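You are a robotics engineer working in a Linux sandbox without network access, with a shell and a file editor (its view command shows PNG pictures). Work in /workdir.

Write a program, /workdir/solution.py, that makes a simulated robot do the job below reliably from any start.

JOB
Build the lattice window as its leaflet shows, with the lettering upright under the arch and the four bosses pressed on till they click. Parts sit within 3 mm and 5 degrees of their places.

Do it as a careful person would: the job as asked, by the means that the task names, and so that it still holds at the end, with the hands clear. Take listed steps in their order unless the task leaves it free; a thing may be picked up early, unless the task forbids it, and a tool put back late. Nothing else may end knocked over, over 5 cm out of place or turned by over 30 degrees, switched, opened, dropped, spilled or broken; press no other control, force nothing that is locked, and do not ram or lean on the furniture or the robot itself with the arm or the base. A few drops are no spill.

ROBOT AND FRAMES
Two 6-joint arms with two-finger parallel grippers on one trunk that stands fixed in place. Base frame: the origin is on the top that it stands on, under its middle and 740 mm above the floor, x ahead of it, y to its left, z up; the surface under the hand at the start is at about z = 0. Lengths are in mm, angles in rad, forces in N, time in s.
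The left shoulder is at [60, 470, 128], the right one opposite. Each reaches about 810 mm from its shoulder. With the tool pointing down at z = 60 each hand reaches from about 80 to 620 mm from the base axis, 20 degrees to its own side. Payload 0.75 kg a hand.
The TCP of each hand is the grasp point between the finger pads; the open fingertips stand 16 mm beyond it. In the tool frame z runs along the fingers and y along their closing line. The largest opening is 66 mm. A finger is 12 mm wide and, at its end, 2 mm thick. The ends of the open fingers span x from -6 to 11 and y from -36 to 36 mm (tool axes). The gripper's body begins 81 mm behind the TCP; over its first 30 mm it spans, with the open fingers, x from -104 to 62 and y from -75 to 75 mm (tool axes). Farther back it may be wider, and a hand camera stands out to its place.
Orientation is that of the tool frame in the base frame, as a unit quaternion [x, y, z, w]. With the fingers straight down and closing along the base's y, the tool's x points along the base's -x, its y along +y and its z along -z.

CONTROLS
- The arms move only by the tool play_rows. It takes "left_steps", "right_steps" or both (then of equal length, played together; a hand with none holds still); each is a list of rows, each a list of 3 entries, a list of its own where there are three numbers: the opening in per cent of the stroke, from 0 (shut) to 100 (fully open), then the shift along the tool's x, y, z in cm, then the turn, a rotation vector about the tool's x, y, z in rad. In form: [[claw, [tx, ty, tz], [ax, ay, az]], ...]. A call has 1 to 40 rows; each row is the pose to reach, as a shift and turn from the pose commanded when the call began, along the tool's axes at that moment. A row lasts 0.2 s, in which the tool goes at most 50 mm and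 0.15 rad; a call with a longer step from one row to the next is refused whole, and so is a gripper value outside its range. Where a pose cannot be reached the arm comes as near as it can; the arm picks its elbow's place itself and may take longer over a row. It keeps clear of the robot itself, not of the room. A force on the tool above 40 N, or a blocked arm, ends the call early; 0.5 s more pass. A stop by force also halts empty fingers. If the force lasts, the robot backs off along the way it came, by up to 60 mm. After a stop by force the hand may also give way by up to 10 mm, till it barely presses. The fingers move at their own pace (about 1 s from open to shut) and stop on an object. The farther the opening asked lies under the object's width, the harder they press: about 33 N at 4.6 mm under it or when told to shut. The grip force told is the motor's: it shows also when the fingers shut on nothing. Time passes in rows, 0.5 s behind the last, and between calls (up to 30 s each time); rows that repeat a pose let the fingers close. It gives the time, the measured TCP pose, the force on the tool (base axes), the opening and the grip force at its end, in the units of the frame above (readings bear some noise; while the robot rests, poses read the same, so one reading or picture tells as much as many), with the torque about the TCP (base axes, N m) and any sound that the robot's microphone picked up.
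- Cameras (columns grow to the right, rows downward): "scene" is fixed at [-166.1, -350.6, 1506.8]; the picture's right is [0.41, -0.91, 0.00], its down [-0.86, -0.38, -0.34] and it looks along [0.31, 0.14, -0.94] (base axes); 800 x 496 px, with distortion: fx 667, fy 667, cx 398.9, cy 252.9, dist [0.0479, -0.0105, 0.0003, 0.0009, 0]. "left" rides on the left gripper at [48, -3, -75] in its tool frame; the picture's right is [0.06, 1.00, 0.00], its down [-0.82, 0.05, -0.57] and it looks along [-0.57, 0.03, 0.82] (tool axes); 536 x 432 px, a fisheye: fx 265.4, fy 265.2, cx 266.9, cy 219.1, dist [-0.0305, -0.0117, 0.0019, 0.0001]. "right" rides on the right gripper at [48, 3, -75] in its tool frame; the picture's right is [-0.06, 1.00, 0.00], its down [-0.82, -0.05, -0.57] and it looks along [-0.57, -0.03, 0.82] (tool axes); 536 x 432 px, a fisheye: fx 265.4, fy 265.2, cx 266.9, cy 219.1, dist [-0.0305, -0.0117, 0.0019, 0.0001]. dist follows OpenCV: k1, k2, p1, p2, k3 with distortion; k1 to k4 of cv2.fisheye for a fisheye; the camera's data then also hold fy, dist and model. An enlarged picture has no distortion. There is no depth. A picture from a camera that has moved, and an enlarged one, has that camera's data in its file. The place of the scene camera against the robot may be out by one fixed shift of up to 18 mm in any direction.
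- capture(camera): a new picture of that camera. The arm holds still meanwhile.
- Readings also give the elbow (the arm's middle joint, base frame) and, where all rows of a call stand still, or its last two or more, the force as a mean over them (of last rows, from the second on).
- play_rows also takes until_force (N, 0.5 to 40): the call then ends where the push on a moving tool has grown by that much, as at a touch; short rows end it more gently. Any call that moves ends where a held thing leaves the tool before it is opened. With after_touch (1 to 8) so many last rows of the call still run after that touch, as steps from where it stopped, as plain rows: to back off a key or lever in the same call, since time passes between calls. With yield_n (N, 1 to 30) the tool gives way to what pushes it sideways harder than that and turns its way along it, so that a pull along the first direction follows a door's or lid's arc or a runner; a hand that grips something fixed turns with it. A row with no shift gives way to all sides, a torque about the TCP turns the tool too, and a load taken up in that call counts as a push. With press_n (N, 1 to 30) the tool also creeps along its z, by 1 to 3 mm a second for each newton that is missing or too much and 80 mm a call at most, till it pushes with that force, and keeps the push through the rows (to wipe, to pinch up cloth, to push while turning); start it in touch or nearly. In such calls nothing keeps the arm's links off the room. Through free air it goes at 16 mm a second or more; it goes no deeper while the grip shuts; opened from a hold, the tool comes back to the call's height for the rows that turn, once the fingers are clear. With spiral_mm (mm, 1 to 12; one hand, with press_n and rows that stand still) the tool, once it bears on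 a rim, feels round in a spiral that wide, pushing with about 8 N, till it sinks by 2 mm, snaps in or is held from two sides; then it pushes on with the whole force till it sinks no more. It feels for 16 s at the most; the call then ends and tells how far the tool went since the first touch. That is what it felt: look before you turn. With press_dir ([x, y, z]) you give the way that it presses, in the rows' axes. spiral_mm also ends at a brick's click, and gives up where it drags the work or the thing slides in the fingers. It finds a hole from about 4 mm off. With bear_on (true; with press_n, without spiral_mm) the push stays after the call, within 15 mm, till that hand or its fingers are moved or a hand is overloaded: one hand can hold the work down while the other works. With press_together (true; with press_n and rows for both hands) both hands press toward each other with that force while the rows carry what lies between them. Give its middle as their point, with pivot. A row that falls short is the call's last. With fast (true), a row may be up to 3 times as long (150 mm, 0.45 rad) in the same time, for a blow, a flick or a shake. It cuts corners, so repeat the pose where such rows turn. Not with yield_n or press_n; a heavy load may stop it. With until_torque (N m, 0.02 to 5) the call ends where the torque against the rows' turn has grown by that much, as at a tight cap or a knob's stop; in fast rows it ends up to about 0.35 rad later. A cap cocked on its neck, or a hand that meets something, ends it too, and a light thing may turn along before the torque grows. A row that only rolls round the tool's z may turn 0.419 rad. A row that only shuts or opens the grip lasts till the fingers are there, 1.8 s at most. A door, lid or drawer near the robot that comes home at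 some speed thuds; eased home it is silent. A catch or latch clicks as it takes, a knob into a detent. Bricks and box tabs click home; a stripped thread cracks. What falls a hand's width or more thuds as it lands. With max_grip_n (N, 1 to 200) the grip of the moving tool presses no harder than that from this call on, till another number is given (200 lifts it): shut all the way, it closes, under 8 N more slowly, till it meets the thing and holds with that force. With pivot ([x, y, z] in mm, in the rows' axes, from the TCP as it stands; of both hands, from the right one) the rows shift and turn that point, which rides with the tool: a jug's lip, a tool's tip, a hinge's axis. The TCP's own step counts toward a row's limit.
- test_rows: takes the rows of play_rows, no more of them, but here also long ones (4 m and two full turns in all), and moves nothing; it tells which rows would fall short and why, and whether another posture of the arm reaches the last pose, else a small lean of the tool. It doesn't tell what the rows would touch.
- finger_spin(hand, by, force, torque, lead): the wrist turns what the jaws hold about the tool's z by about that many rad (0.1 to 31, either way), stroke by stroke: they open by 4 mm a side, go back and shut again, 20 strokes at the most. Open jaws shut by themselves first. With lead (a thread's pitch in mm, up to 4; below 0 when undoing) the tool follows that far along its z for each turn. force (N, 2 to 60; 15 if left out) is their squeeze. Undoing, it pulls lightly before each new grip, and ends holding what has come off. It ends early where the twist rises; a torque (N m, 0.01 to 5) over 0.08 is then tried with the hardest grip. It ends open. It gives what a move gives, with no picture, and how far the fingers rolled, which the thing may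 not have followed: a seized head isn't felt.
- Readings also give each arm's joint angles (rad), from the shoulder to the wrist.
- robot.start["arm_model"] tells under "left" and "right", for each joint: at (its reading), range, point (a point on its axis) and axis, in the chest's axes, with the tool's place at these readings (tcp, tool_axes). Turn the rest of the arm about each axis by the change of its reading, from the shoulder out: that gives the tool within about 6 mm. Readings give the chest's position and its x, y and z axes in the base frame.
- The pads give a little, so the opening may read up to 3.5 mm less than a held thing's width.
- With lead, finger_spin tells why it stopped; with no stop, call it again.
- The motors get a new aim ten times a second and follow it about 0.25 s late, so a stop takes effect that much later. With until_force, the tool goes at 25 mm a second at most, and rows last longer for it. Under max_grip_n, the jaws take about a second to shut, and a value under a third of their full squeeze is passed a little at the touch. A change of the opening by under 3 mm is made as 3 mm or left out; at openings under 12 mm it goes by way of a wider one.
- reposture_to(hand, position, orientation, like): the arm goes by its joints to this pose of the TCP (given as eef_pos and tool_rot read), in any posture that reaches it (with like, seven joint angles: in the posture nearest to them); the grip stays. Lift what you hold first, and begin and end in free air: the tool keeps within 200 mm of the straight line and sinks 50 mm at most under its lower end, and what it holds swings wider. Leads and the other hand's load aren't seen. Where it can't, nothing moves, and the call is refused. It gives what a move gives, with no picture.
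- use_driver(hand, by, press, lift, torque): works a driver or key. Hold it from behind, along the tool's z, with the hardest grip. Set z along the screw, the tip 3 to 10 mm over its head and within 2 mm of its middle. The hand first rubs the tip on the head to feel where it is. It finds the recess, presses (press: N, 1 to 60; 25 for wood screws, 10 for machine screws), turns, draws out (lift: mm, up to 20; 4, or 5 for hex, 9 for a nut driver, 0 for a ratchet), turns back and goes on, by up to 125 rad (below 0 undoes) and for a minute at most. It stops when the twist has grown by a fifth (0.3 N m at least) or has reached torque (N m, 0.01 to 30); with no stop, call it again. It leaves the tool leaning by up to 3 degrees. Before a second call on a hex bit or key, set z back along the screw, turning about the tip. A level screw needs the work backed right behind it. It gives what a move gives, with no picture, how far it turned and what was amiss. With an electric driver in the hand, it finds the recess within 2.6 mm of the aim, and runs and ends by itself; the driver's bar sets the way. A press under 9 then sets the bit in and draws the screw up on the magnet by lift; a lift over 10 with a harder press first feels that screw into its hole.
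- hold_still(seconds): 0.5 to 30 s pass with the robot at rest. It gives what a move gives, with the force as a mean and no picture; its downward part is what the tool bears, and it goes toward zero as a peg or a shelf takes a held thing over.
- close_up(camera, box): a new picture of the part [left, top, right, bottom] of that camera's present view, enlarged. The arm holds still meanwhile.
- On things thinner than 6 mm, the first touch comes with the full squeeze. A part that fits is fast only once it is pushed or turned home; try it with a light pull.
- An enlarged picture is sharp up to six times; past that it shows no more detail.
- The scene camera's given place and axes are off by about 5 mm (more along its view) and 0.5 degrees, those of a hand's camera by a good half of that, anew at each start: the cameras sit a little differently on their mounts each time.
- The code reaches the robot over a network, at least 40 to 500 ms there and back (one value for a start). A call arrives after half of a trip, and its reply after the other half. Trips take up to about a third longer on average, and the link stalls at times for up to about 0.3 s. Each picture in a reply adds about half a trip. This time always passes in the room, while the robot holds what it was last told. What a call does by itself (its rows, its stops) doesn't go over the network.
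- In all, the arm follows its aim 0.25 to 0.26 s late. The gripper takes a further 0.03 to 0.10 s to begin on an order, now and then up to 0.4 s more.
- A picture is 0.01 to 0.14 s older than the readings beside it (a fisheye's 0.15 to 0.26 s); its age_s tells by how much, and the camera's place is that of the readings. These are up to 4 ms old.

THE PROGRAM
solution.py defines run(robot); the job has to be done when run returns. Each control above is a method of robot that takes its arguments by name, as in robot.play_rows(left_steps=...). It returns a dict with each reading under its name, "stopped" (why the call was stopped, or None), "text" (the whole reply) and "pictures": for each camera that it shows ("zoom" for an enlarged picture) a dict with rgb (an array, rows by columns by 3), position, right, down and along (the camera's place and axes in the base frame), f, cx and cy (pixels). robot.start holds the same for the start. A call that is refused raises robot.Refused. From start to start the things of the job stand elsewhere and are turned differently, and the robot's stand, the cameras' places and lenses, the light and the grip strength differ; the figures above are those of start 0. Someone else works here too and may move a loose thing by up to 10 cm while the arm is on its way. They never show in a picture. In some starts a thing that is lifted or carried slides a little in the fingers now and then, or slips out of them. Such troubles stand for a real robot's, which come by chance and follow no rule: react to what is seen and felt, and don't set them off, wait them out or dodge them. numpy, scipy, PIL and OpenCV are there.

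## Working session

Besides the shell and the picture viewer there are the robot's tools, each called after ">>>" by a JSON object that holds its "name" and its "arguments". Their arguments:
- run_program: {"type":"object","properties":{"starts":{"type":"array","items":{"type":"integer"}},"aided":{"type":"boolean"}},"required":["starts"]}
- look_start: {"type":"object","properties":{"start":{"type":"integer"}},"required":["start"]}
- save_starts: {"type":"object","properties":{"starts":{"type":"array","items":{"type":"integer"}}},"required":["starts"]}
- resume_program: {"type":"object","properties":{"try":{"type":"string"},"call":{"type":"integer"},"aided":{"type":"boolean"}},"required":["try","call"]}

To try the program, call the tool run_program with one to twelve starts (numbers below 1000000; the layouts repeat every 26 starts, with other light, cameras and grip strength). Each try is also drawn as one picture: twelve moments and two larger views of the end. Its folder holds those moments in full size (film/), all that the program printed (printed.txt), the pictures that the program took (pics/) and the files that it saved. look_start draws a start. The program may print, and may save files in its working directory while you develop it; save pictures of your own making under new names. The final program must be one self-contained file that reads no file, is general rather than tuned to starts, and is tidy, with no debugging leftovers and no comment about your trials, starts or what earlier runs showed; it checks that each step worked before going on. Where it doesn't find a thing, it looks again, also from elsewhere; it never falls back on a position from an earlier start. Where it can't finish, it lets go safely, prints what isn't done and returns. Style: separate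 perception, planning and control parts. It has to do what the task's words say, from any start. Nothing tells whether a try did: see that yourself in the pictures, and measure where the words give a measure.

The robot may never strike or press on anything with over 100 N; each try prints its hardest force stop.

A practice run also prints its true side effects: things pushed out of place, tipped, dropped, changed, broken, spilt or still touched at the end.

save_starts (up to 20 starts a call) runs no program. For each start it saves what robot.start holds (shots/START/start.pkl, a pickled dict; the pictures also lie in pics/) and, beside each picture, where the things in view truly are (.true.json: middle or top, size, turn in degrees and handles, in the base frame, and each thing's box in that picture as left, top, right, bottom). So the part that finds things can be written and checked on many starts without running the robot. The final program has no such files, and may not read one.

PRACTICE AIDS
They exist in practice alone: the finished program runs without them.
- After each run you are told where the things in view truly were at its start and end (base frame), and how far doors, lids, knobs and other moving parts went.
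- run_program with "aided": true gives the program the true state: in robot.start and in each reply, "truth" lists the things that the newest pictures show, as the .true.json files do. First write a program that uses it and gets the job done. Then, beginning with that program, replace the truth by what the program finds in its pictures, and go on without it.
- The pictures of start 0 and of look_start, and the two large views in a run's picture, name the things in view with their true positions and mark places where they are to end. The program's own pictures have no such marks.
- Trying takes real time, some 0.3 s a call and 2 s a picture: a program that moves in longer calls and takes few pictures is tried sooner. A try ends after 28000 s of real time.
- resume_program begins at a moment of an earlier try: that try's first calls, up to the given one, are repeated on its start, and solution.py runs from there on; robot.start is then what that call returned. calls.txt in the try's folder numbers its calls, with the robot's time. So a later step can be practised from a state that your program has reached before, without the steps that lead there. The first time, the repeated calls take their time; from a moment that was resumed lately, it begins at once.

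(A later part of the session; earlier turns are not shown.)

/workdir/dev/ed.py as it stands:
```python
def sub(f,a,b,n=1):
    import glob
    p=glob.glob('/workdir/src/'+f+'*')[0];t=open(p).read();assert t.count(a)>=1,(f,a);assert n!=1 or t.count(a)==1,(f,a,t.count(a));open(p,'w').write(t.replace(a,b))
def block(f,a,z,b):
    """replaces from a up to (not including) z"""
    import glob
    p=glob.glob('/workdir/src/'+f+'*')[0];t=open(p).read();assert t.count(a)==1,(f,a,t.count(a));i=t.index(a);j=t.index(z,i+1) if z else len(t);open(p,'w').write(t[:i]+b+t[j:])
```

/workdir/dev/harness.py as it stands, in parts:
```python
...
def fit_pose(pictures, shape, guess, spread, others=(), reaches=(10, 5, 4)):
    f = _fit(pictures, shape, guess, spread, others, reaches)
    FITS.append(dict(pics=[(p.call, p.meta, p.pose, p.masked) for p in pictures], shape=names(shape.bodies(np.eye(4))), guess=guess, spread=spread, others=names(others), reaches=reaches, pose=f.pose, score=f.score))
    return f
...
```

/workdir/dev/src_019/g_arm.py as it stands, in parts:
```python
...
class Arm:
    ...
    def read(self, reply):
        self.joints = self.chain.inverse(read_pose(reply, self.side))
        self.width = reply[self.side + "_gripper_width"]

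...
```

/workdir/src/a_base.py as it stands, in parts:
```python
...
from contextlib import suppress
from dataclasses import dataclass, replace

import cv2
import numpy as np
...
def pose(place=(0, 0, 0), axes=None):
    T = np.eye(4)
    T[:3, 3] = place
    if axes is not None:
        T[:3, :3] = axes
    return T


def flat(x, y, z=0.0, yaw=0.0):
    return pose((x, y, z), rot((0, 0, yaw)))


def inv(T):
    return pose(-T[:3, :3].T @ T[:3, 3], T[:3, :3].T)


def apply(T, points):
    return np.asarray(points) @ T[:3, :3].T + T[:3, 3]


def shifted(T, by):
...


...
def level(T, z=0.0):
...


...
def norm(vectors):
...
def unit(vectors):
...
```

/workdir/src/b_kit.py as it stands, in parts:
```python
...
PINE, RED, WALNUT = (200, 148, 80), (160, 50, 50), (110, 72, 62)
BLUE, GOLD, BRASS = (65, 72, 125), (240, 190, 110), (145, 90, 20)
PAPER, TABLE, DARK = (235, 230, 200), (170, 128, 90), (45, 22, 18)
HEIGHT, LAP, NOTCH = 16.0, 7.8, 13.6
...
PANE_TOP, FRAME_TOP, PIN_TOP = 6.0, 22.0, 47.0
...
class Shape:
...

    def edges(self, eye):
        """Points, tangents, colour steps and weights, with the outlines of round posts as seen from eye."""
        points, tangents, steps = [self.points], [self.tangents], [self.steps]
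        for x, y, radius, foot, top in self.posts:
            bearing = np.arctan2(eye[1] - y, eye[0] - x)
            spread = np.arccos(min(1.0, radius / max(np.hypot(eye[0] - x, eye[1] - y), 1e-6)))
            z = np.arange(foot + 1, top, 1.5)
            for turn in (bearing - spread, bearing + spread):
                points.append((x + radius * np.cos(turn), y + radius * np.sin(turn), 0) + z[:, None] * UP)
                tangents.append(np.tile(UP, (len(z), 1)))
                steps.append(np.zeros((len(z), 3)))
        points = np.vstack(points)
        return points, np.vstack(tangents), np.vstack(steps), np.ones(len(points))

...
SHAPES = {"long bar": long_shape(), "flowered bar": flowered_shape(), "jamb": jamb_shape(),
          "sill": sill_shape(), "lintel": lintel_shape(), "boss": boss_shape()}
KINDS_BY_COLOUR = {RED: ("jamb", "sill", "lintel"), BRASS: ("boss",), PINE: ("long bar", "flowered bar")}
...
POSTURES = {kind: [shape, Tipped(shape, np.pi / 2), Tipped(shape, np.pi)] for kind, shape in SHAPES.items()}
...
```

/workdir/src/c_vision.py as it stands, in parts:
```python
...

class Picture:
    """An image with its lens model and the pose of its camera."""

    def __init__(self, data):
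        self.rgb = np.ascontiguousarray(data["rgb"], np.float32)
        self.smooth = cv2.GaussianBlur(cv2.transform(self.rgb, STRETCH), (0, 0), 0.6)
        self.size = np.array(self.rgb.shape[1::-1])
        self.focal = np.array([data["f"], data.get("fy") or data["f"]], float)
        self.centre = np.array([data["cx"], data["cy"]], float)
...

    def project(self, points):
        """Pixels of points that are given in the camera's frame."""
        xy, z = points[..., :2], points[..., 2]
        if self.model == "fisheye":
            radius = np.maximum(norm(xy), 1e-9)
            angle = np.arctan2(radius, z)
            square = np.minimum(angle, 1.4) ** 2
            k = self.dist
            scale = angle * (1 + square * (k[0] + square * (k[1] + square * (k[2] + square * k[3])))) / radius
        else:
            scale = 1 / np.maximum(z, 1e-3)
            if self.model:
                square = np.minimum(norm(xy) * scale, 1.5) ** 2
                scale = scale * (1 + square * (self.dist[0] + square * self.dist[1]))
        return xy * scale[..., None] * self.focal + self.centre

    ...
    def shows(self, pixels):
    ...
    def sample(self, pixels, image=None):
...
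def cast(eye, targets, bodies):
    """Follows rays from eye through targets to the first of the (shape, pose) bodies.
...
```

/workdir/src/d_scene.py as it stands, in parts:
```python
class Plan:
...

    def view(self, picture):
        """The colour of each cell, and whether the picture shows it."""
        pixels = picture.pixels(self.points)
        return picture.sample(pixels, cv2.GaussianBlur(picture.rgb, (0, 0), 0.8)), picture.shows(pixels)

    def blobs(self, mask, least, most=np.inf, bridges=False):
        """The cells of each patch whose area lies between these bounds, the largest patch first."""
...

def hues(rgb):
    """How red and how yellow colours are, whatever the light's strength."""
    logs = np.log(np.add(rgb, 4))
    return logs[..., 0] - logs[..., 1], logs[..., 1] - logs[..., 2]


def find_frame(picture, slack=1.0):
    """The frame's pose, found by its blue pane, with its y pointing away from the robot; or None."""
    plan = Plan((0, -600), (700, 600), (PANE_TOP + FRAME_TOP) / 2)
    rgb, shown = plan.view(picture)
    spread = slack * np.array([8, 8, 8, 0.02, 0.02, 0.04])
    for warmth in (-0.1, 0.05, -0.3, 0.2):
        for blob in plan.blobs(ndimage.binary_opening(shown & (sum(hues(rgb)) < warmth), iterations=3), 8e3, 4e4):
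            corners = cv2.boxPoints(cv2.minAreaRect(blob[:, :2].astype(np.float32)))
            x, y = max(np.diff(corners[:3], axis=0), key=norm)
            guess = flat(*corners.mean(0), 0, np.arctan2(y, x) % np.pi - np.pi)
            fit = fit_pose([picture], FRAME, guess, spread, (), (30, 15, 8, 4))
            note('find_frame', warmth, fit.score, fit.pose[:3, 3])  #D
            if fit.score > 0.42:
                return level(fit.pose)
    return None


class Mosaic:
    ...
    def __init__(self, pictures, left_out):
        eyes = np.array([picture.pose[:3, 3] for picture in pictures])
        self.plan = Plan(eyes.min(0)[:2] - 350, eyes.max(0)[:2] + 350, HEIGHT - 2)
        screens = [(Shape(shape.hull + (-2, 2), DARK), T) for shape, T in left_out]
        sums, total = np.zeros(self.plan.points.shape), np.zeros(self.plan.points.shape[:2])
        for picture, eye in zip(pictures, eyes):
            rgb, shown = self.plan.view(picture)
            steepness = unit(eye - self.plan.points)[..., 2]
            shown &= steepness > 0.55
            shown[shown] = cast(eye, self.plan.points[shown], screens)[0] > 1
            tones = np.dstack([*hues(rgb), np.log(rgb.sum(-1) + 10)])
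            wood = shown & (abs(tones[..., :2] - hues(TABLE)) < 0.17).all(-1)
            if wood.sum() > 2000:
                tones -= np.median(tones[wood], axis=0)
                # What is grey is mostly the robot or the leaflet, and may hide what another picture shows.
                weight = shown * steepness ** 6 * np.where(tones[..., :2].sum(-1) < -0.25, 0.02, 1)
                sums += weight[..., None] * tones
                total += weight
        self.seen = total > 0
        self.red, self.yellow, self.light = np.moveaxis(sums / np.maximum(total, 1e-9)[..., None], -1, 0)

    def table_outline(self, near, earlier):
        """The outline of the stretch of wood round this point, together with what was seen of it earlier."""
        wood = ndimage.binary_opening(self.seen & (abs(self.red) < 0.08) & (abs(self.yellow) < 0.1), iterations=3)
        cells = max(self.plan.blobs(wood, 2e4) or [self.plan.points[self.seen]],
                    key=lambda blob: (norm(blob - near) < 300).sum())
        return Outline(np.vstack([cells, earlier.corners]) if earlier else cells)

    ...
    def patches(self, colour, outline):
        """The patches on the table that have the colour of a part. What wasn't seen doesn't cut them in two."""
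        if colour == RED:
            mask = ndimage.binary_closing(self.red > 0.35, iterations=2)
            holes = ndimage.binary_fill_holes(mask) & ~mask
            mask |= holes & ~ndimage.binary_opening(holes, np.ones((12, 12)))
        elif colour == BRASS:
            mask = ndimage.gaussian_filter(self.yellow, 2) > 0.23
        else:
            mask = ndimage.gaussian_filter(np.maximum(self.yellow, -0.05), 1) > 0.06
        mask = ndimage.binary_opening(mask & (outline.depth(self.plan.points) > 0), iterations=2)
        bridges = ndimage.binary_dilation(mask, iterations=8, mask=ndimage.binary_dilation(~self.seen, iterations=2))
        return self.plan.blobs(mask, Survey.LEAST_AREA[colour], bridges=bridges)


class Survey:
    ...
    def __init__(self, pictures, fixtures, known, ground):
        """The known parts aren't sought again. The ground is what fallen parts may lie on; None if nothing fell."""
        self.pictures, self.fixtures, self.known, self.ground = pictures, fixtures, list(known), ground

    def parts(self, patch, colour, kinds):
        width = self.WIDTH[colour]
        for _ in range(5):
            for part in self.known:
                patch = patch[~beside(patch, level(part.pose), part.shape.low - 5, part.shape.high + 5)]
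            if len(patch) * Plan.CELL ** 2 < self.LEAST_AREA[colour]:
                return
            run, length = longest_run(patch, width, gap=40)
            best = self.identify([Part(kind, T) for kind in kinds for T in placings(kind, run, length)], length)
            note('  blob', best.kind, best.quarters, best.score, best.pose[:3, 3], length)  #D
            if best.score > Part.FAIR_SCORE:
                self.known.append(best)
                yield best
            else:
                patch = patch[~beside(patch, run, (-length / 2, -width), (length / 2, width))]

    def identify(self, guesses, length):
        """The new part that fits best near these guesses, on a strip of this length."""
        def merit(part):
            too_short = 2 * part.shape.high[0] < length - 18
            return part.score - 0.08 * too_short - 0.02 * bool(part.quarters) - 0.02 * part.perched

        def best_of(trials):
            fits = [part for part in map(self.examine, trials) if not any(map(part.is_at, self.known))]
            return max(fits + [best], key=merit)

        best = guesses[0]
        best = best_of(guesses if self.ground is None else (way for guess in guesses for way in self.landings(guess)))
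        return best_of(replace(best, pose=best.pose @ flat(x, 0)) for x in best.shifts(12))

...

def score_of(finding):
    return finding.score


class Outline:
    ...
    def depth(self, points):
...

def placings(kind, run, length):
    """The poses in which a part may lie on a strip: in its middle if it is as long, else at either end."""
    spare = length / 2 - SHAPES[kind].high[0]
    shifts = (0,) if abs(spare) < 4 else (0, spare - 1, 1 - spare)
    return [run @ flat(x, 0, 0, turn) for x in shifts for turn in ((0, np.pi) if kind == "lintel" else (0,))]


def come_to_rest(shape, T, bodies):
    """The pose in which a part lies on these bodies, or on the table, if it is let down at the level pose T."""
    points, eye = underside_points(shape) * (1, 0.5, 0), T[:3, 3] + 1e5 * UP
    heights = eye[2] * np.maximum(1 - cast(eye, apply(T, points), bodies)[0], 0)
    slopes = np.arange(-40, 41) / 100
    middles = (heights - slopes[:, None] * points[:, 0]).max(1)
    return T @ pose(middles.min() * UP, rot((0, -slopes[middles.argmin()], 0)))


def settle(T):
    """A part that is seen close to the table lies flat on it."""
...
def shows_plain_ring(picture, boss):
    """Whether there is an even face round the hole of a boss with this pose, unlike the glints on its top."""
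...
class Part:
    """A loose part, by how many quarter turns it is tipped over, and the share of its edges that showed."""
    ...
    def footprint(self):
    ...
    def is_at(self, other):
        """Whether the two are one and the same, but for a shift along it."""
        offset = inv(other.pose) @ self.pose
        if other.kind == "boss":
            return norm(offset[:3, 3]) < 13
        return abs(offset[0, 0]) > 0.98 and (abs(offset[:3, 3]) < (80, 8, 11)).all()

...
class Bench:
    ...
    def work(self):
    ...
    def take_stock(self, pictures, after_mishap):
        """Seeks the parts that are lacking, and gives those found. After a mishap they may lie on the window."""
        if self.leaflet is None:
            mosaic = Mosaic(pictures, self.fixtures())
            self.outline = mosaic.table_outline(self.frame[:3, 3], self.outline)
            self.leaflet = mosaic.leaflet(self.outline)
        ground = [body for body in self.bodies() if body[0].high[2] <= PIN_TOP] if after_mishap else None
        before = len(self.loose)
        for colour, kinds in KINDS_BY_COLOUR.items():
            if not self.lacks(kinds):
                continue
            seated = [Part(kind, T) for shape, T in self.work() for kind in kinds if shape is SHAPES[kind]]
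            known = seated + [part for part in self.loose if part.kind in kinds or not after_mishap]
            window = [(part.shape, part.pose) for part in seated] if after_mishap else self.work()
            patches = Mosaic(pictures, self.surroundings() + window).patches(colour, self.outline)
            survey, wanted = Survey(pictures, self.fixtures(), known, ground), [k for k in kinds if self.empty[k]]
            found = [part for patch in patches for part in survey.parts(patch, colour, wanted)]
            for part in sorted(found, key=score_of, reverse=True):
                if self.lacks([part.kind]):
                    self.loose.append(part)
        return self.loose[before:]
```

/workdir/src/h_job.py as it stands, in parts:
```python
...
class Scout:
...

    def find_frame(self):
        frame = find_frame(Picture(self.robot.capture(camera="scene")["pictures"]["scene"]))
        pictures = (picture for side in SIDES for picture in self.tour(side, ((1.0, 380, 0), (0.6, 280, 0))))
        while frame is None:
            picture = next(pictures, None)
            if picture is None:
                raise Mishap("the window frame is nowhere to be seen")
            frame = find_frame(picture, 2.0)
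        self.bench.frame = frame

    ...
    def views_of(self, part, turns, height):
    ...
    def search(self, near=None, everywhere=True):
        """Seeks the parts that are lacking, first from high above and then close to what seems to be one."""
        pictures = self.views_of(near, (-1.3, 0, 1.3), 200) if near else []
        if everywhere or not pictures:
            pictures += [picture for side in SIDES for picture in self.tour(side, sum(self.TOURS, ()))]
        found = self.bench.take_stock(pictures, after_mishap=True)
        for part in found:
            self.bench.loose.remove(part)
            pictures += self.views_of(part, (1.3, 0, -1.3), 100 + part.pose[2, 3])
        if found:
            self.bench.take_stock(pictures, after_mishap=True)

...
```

View /workdir/dev/a.jpg

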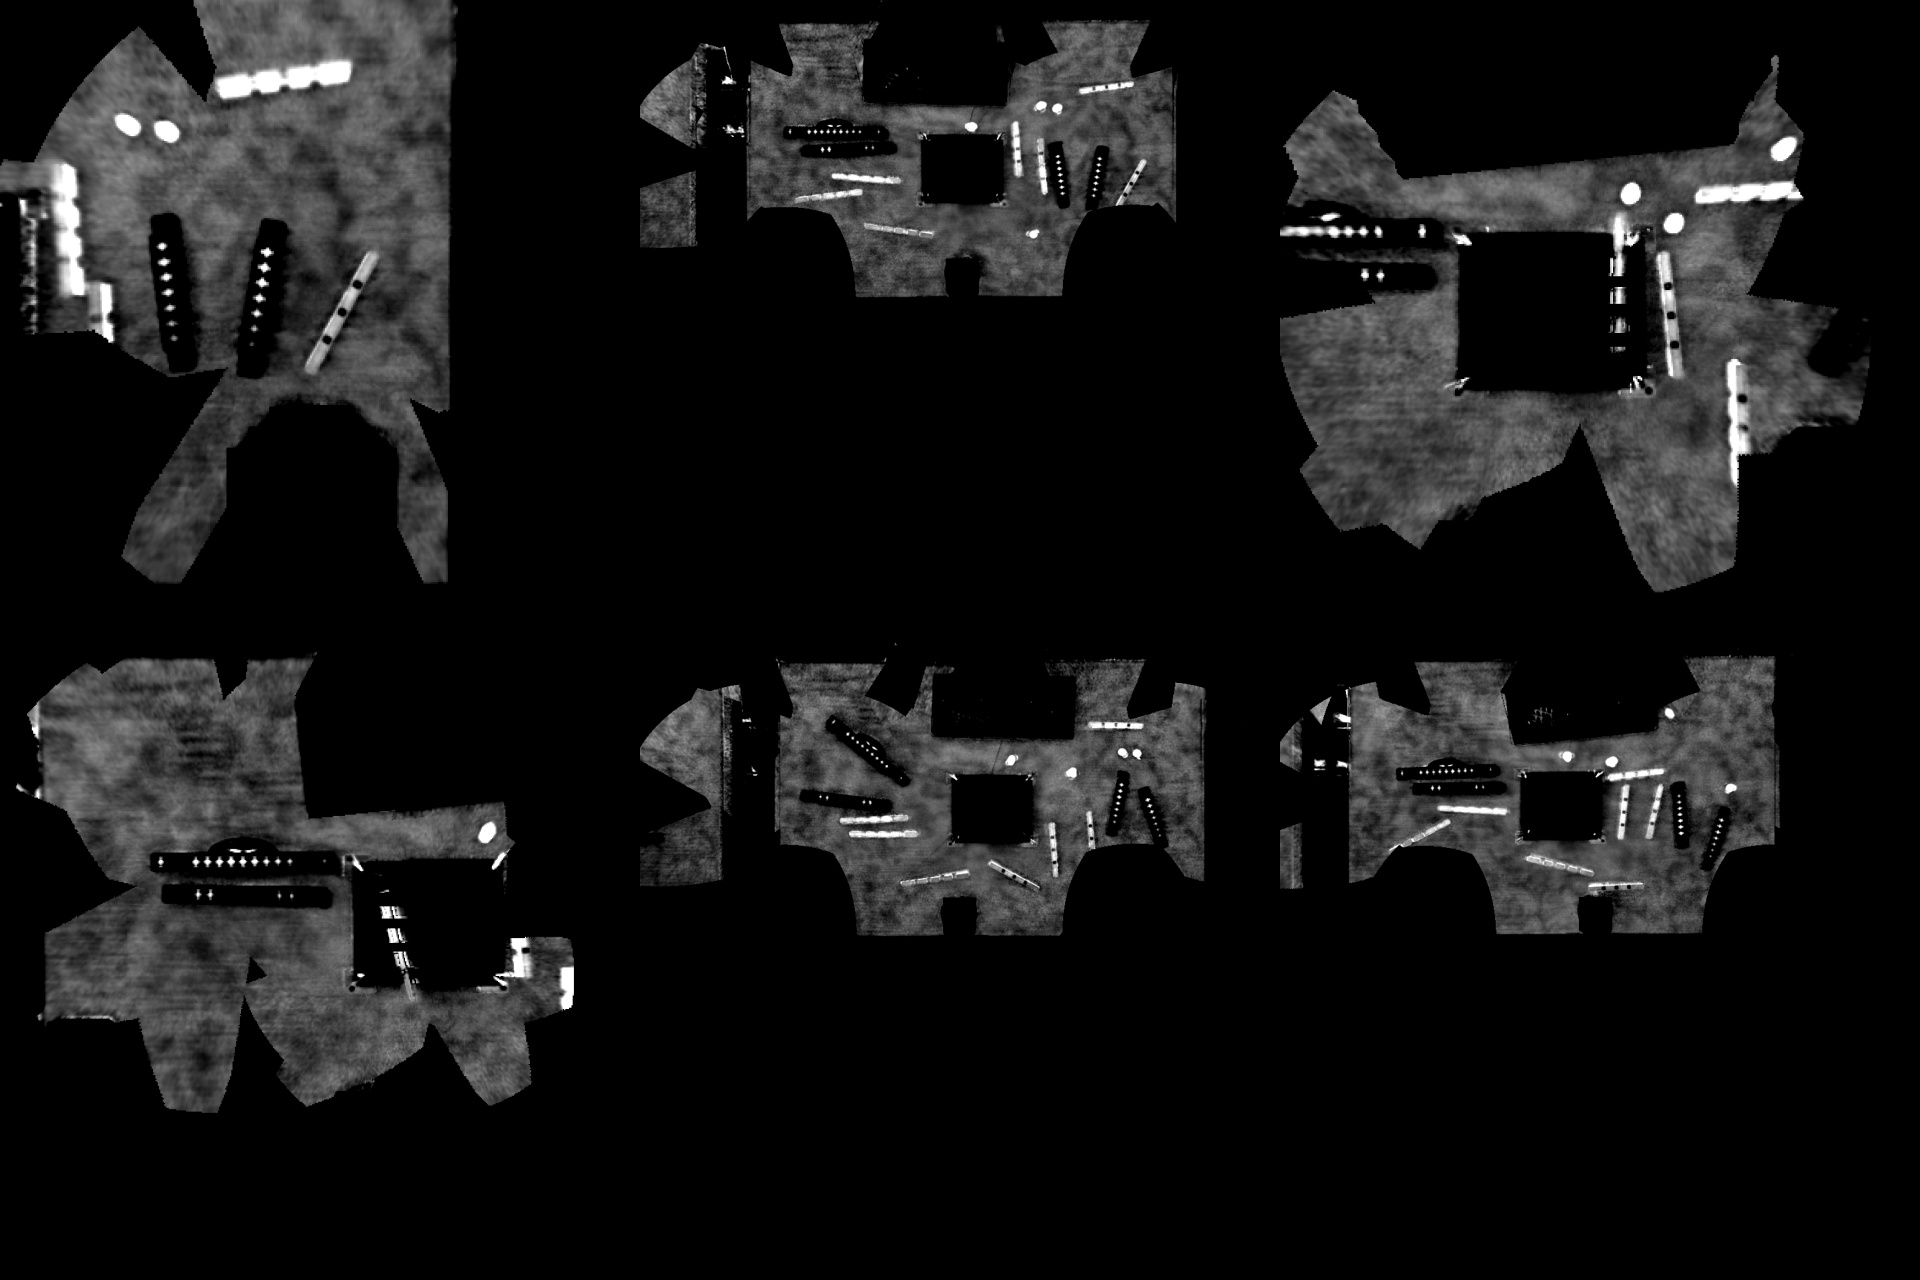

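```bash
cd /workdir && cat > dev/p1.py <<'E'
exec(open('/workdir/dev/ed.py').read())
sub('a_base', 'from dataclasses import dataclass, replace\n', 'from dataclasses import dataclass, replace\nfrom functools import cached_property\n')
sub('c_vision', '''class Picture:''', '''def tones_of(rgb):
    """How red, how yellow and how light colours are. The first two don't change with the light's strength."""
    red, green, blue = np.moveaxis(np.log(np.add(rgb, 4)), -1, 0)
    return np.stack([red - green, green - blue, np.log(np.sum(rgb, -1) + 10)], -1)


def goldenness(tones):
    """Above zero for pine and more so for brass. Shadows are yellow too, but they are just as red."""
    return tones[..., 1] - 0.7 * np.maximum(tones[..., 0], 0)


class Picture:''')
sub('c_vision', '''    def project(self, points):''', '''    @cached_property
    def tones(self):
        """How much redder, yellower and lighter than the bare table each pixel is."""
        tones = tones_of(cv2.GaussianBlur(self.rgb, (0, 0), 0.8)) - tones_of(TABLE).astype(np.float32)
        wood = (self.usable > 0) & (abs(tones) < (0.17, 0.17, 0.8)).all(-1)
        return tones - np.median(tones[wood], axis=0) if wood.mean() > 0.02 else tones

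    def project(self, points):''')
sub('d_scene', '''    def view(self, picture):
        """The colour of each cell, and whether the picture shows it."""
        pixels = picture.pixels(self.points)
        return picture.sample(pixels, cv2.GaussianBlur(picture.rgb, (0, 0), 0.8)), picture.shows(pixels)
''', '''    def view(self, picture):
        """The tones of each cell, and whether the picture shows it."""
        pixels = picture.pixels(self.points)
        return picture.sample(pixels, picture.tones), picture.shows(pixels)
''')
block('d_scene', 'def hues(rgb):', 'def find_frame', '')
sub('d_scene', '''    rgb, shown = plan.view(picture)
    spread = slack''', '''    tones, shown = plan.view(picture)
    spread = slack''')
sub('d_scene', '''    for warmth in (-0.1, 0.05, -0.3, 0.2):
        for blob in plan.blobs(ndimage.binary_opening(shown & (sum(hues(rgb)) < warmth), iterations=3), 8e3, 4e4):
''', '''    for warmth in (-0.72, -0.57, -0.92, -0.42):
        blue = ndimage.binary_opening(shown & (tones[..., :2].sum(-1) < warmth), iterations=3)
        for blob in plan.blobs(blue, 8e3, 4e4):
''')
block('d_scene', '            rgb, shown = self.plan.view(picture)', '    def table_outline', '''            tones, shown = self.plan.view(picture)
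            steepness = unit(eye - self.plan.points)[..., 2]
            shown &= steepness > 0.55
            shown[shown] = cast(eye, self.plan.points[shown], screens)[0] > 1
            # What is grey is mostly the robot or the leaflet, and may hide what another picture shows.
            weight = shown * steepness ** 6 * np.where(tones[..., :2].sum(-1) < -0.25, 0.02, 1)
            sums += weight[..., None] * tones
            total += weight
        self.seen, self.tones = total > 0, sums / np.maximum(total, 1e-9)[..., None]
        self.red, self.yellow, self.light = np.moveaxis(self.tones, -1, 0)

''')
block('d_scene', '        if colour == RED:\n            mask', '        bridges = ndimage', '''        gold = goldenness(self.tones)
        if colour == RED:
            mask = ndimage.binary_opening(ndimage.binary_closing(self.red > 0.35, iterations=4), iterations=3)
        elif colour == BRASS:
            mask = ndimage.gaussian_filter(np.maximum(gold, 0), 2) > 0.2
        else:
            gold = ndimage.gaussian_filter(np.clip(gold, -0.01, 0.08), 0.8)
            mask = (gold - ndimage.grey_opening(np.minimum(gold, 0.02), 15) > 0.038) & (gold > 0.033)
            mask &= ndimage.gaussian_filter(self.red, 3) < 0.3
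            mask = ndimage.binary_opening(ndimage.binary_closing(mask, np.ones((5, 5))), np.ones((3, 3)))
        mask &= outline.depth(self.plan.points) > 0
''')
block('d_scene', '    def identify(self, guesses', 'def score_of(finding)', '''    def identify(self, kinds, run, length):
        """The new part that fits best on a strip with this pose and length."""
        def merit(part):
            too_short = 2 * part.shape.high[0] < length - 18
            return part.score - 0.08 * too_short - 0.02 * bool(part.quarters) - 0.02 * part.perched

        def best_of(trials):
            fits = [part for part in map(self.examine, trials) if not any(map(part.is_at, self.known))]
            return max(fits + [best], key=merit)

        best = Part(kinds[0], run)
        best = best_of(way for kind in kinds for T in placings(kind, run, length) for way in self.ways(kind, T))
        if best.score > Part.LEAST_SCORE and best.kind != "boss":
            line = best.pose @ flat((inv(best.pose) @ run)[0, 3], 0)
            best = best_of(way for kind in kinds for T in placings(kind, line, length, 11) for way in self.ways(kind, T))
        return best_of([best])

    def ways(self, kind, T):
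        """The ways in which a part that shows at T may lie: after a fall, on any side and on top of other things."""
        if self.ground is None:
            yield Part(kind, level(T))
            return
        eye = self.best_pictures(Part(kind, T))[-1].pose[:3, 3]
        slant = (eye - T[:3, 3]) * (1, 1, 0) / (eye[2] - T[2, 3] - HEIGHT)
        for quarters, shape in enumerate(POSTURES[kind]):
            count = (1, 8, 8)[quarters] if kind == "boss" else (1, 2, 1)[quarters]
            for turn in range(count):
                rests = []
                for bodies in self.ground:
                    rest = T
                    for _ in range(2):
                        spot = shifted(level(T), slant * (rest - T)[2, 3]) @ flat(0, 0, 0, 2 * np.pi * turn / count)
                        rest = come_to_rest(shape, spot, bodies)
                    if not any(abs(rest - other)[2, 3] < 3 for other in rests):
                        rests.append(rest)
                        yield Part(kind, rest, quarters)

    def best_pictures(self, part):
        def quality(picture):
            rays = picture.pose[:3, 3] - points
            return (picture.shows(picture.pixels(points)) * unit(rays)[:, 2] ** 2 / np.maximum(norm(rays), 210)).sum()

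        points = part.footprint()
        return sorted(self.pictures, key=quality)[-2:]

    def examine(self, guess):
        """Fits a part to the two pictures that show its place best.

        Its score is lowered by what neither shows, by a wrong colour, and where the two differ.
        """
        spread = guess.spread(3.5, 0.25 if guess.kind == "boss" else 0.02)
        fits, shown, tones = [], [], []
        for picture in self.best_pictures(guess):
            eye = picture.pose[:3, 3]
            reaches = (max(round(10 * picture.focal[0] / norm(eye - guess.pose[:3, 3])), 10), 7, 4)
            fit = fit_pose([picture], guess.shape, guess.pose, spread, self.fixtures, reaches)
            if guess.kind == "boss" and guess.quarters == 2:
                fit.score += 0.06 if shows_plain_ring(picture, fit.pose @ guess.shape.place) else -0.1
            points = apply(fit.pose, guess.shape.inner_points)
            pixels = picture.pixels(points)
            fits.append(fit)
            shown.append(picture.shows(pixels) & (cast(eye, points, self.fixtures)[0] > 1))
            tones.append(picture.sample(pixels[None], picture.tones)[0, shown[-1]])
        score = np.average([fit.score for fit in fits], weights=[fit.count + 1e-6 for fit in fits])
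        score *= min(1, 0.15 + np.any(shown, axis=0).mean()) * min(1, 0.4 + share_in_colour(guess.kind, np.vstack(tones)))
        discord = np.clip(norm((fits[0].pose - fits[-1].pose)[:2, 3]) - 4, 0, 8) / 80
        return replace(guess, pose=settle(fits[-1].pose), score=score - discord)


def share_in_colour(kind, tones):
    """The share of these tones that suit a part of this kind."""
    if kind in KINDS_BY_COLOUR[RED]:
        suits = tones[:, 0] > 0.15
    else:
        suits = goldenness(tones) > (0.15 if kind == "boss" else 0.02)
    return suits.sum() / max(len(suits), 1)


''')
sub('d_scene', 'best = self.identify([Part(kind, T) for kind in kinds for T in placings(kind, run, length)], length)', 'best = self.identify(kinds, run, length)')
block('d_scene', 'def placings(kind', 'def come_to_rest', '''def placings(kind, run, length, step=np.inf):
    """The poses in which a part may lie on a strip: in its middle, at either end, and at these steps between."""
    spare = abs(length / 2 - SHAPES[kind].high[0])
    if np.isfinite(step):
        shifts = step * np.arange(-(count := 1 + min(spare, 60) // step), count + 1)
    else:
        shifts = (0,) if spare < 4 else (0, -spare, spare)
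    return [run @ flat(x, 0, 0, turn) for x in shifts for turn in ((0, np.pi) if kind == "lintel" else (0,))]


''')
sub('d_scene', '''"""The known parts aren't sought again. The ground is what fallen parts may lie on; None if nothing fell."""''',
 '''"""The known parts aren't sought again. The ground lists sets of bodies that a fallen part may lie on."""''')
sub('d_scene', '''        ground = [body for body in self.bodies() if body[0].high[2] <= PIN_TOP] if after_mishap else None
''', '''        low = [body for body in self.bodies() if body[0].high[2] <= PIN_TOP]
        ground = [[], self.work(), low] if after_mishap else None
''')
sub('d_scene', '''        if other.kind == "boss":
            return''', '''        if "boss" in (self.kind, other.kind):
            return''')
sub('b_kit', '''    def edges(self, eye):
        """Points, tangents''', '''    @cached_property
    def inner_points(self):
        """Points that are spread through the solid."""
        (body, T), = self.bodies(np.eye(4))
        points = np.random.default_rng(0).uniform(body.low + 2, body.high - 2, (120, 1, 3))
        inside = ((points > body.boxes[:, :, 0]) & (points < body.boxes[:, :, 1])).all(-1).any(-1)
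        return apply(T, points[inside, 0])

    def edges(self, eye):
        """Points, tangents''')
sub('h_job', 'self.views_of(part, (1.3, 0, -1.3), 100 + part.pose[2, 3])', 'self.views_of(part, (1.8, 0.5, -0.8), (100 if part.kind == "boss" else 170) + part.pose[2, 3])')
E
python3 dev/p1.py; cd dev; (timeout 560 python3 sv.py 021_start8 q > o8.txt 2>&1 &) ; timeout 560 python3 sv.py 021_start33 q; sleep 100; cat o8.txt
```

```text
72 108s (15, np.float64(0.6483387843295029)) TRUE []
198 1s [] TRUE [([233.0, -209.0, 8.0], 3.0, 0)]
264 27s [('flowered bar', 0, 0.85, [221, -217, 0], 3)] TRUE [([233.0, -209.0, 8.0], 3.0, 0)]
271 29s [('flowered bar', 0, 0.73, [221, -217, 0], 3)] TRUE [([233.0, -209.0, 8.0], 3.0, 0)]
290 3s [] TRUE [([279.0, -505.0, 8.0], -29.0, 0)]
296 17s [] TRUE [([279.0, -505.0, 8.0], -29.0, 0)]
378 24s [('flowered bar', 0, 0.73, [268, -512, 0], 151)] TRUE [([279.0, -505.0, 8.0], -29.0, 0)]
385 28s [('flowered bar', 0, 0.66, [267, -512, 0], 151)] TRUE [([279.0, -505.0, 8.0], -29.0, 0)]
```

```bash
cd /workdir && wc -l src/*.py && cat dev/o8.txt
```

```text
  108 src/a_base.py
  278 src/b_kit.py
  250 src/c_vision.py
  390 src/d_scene.py
  105 src/e_chain.py
  294 src/f_plan.py
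  210 src/g_arm.py
  387 src/h_job.py
 2022 total
```

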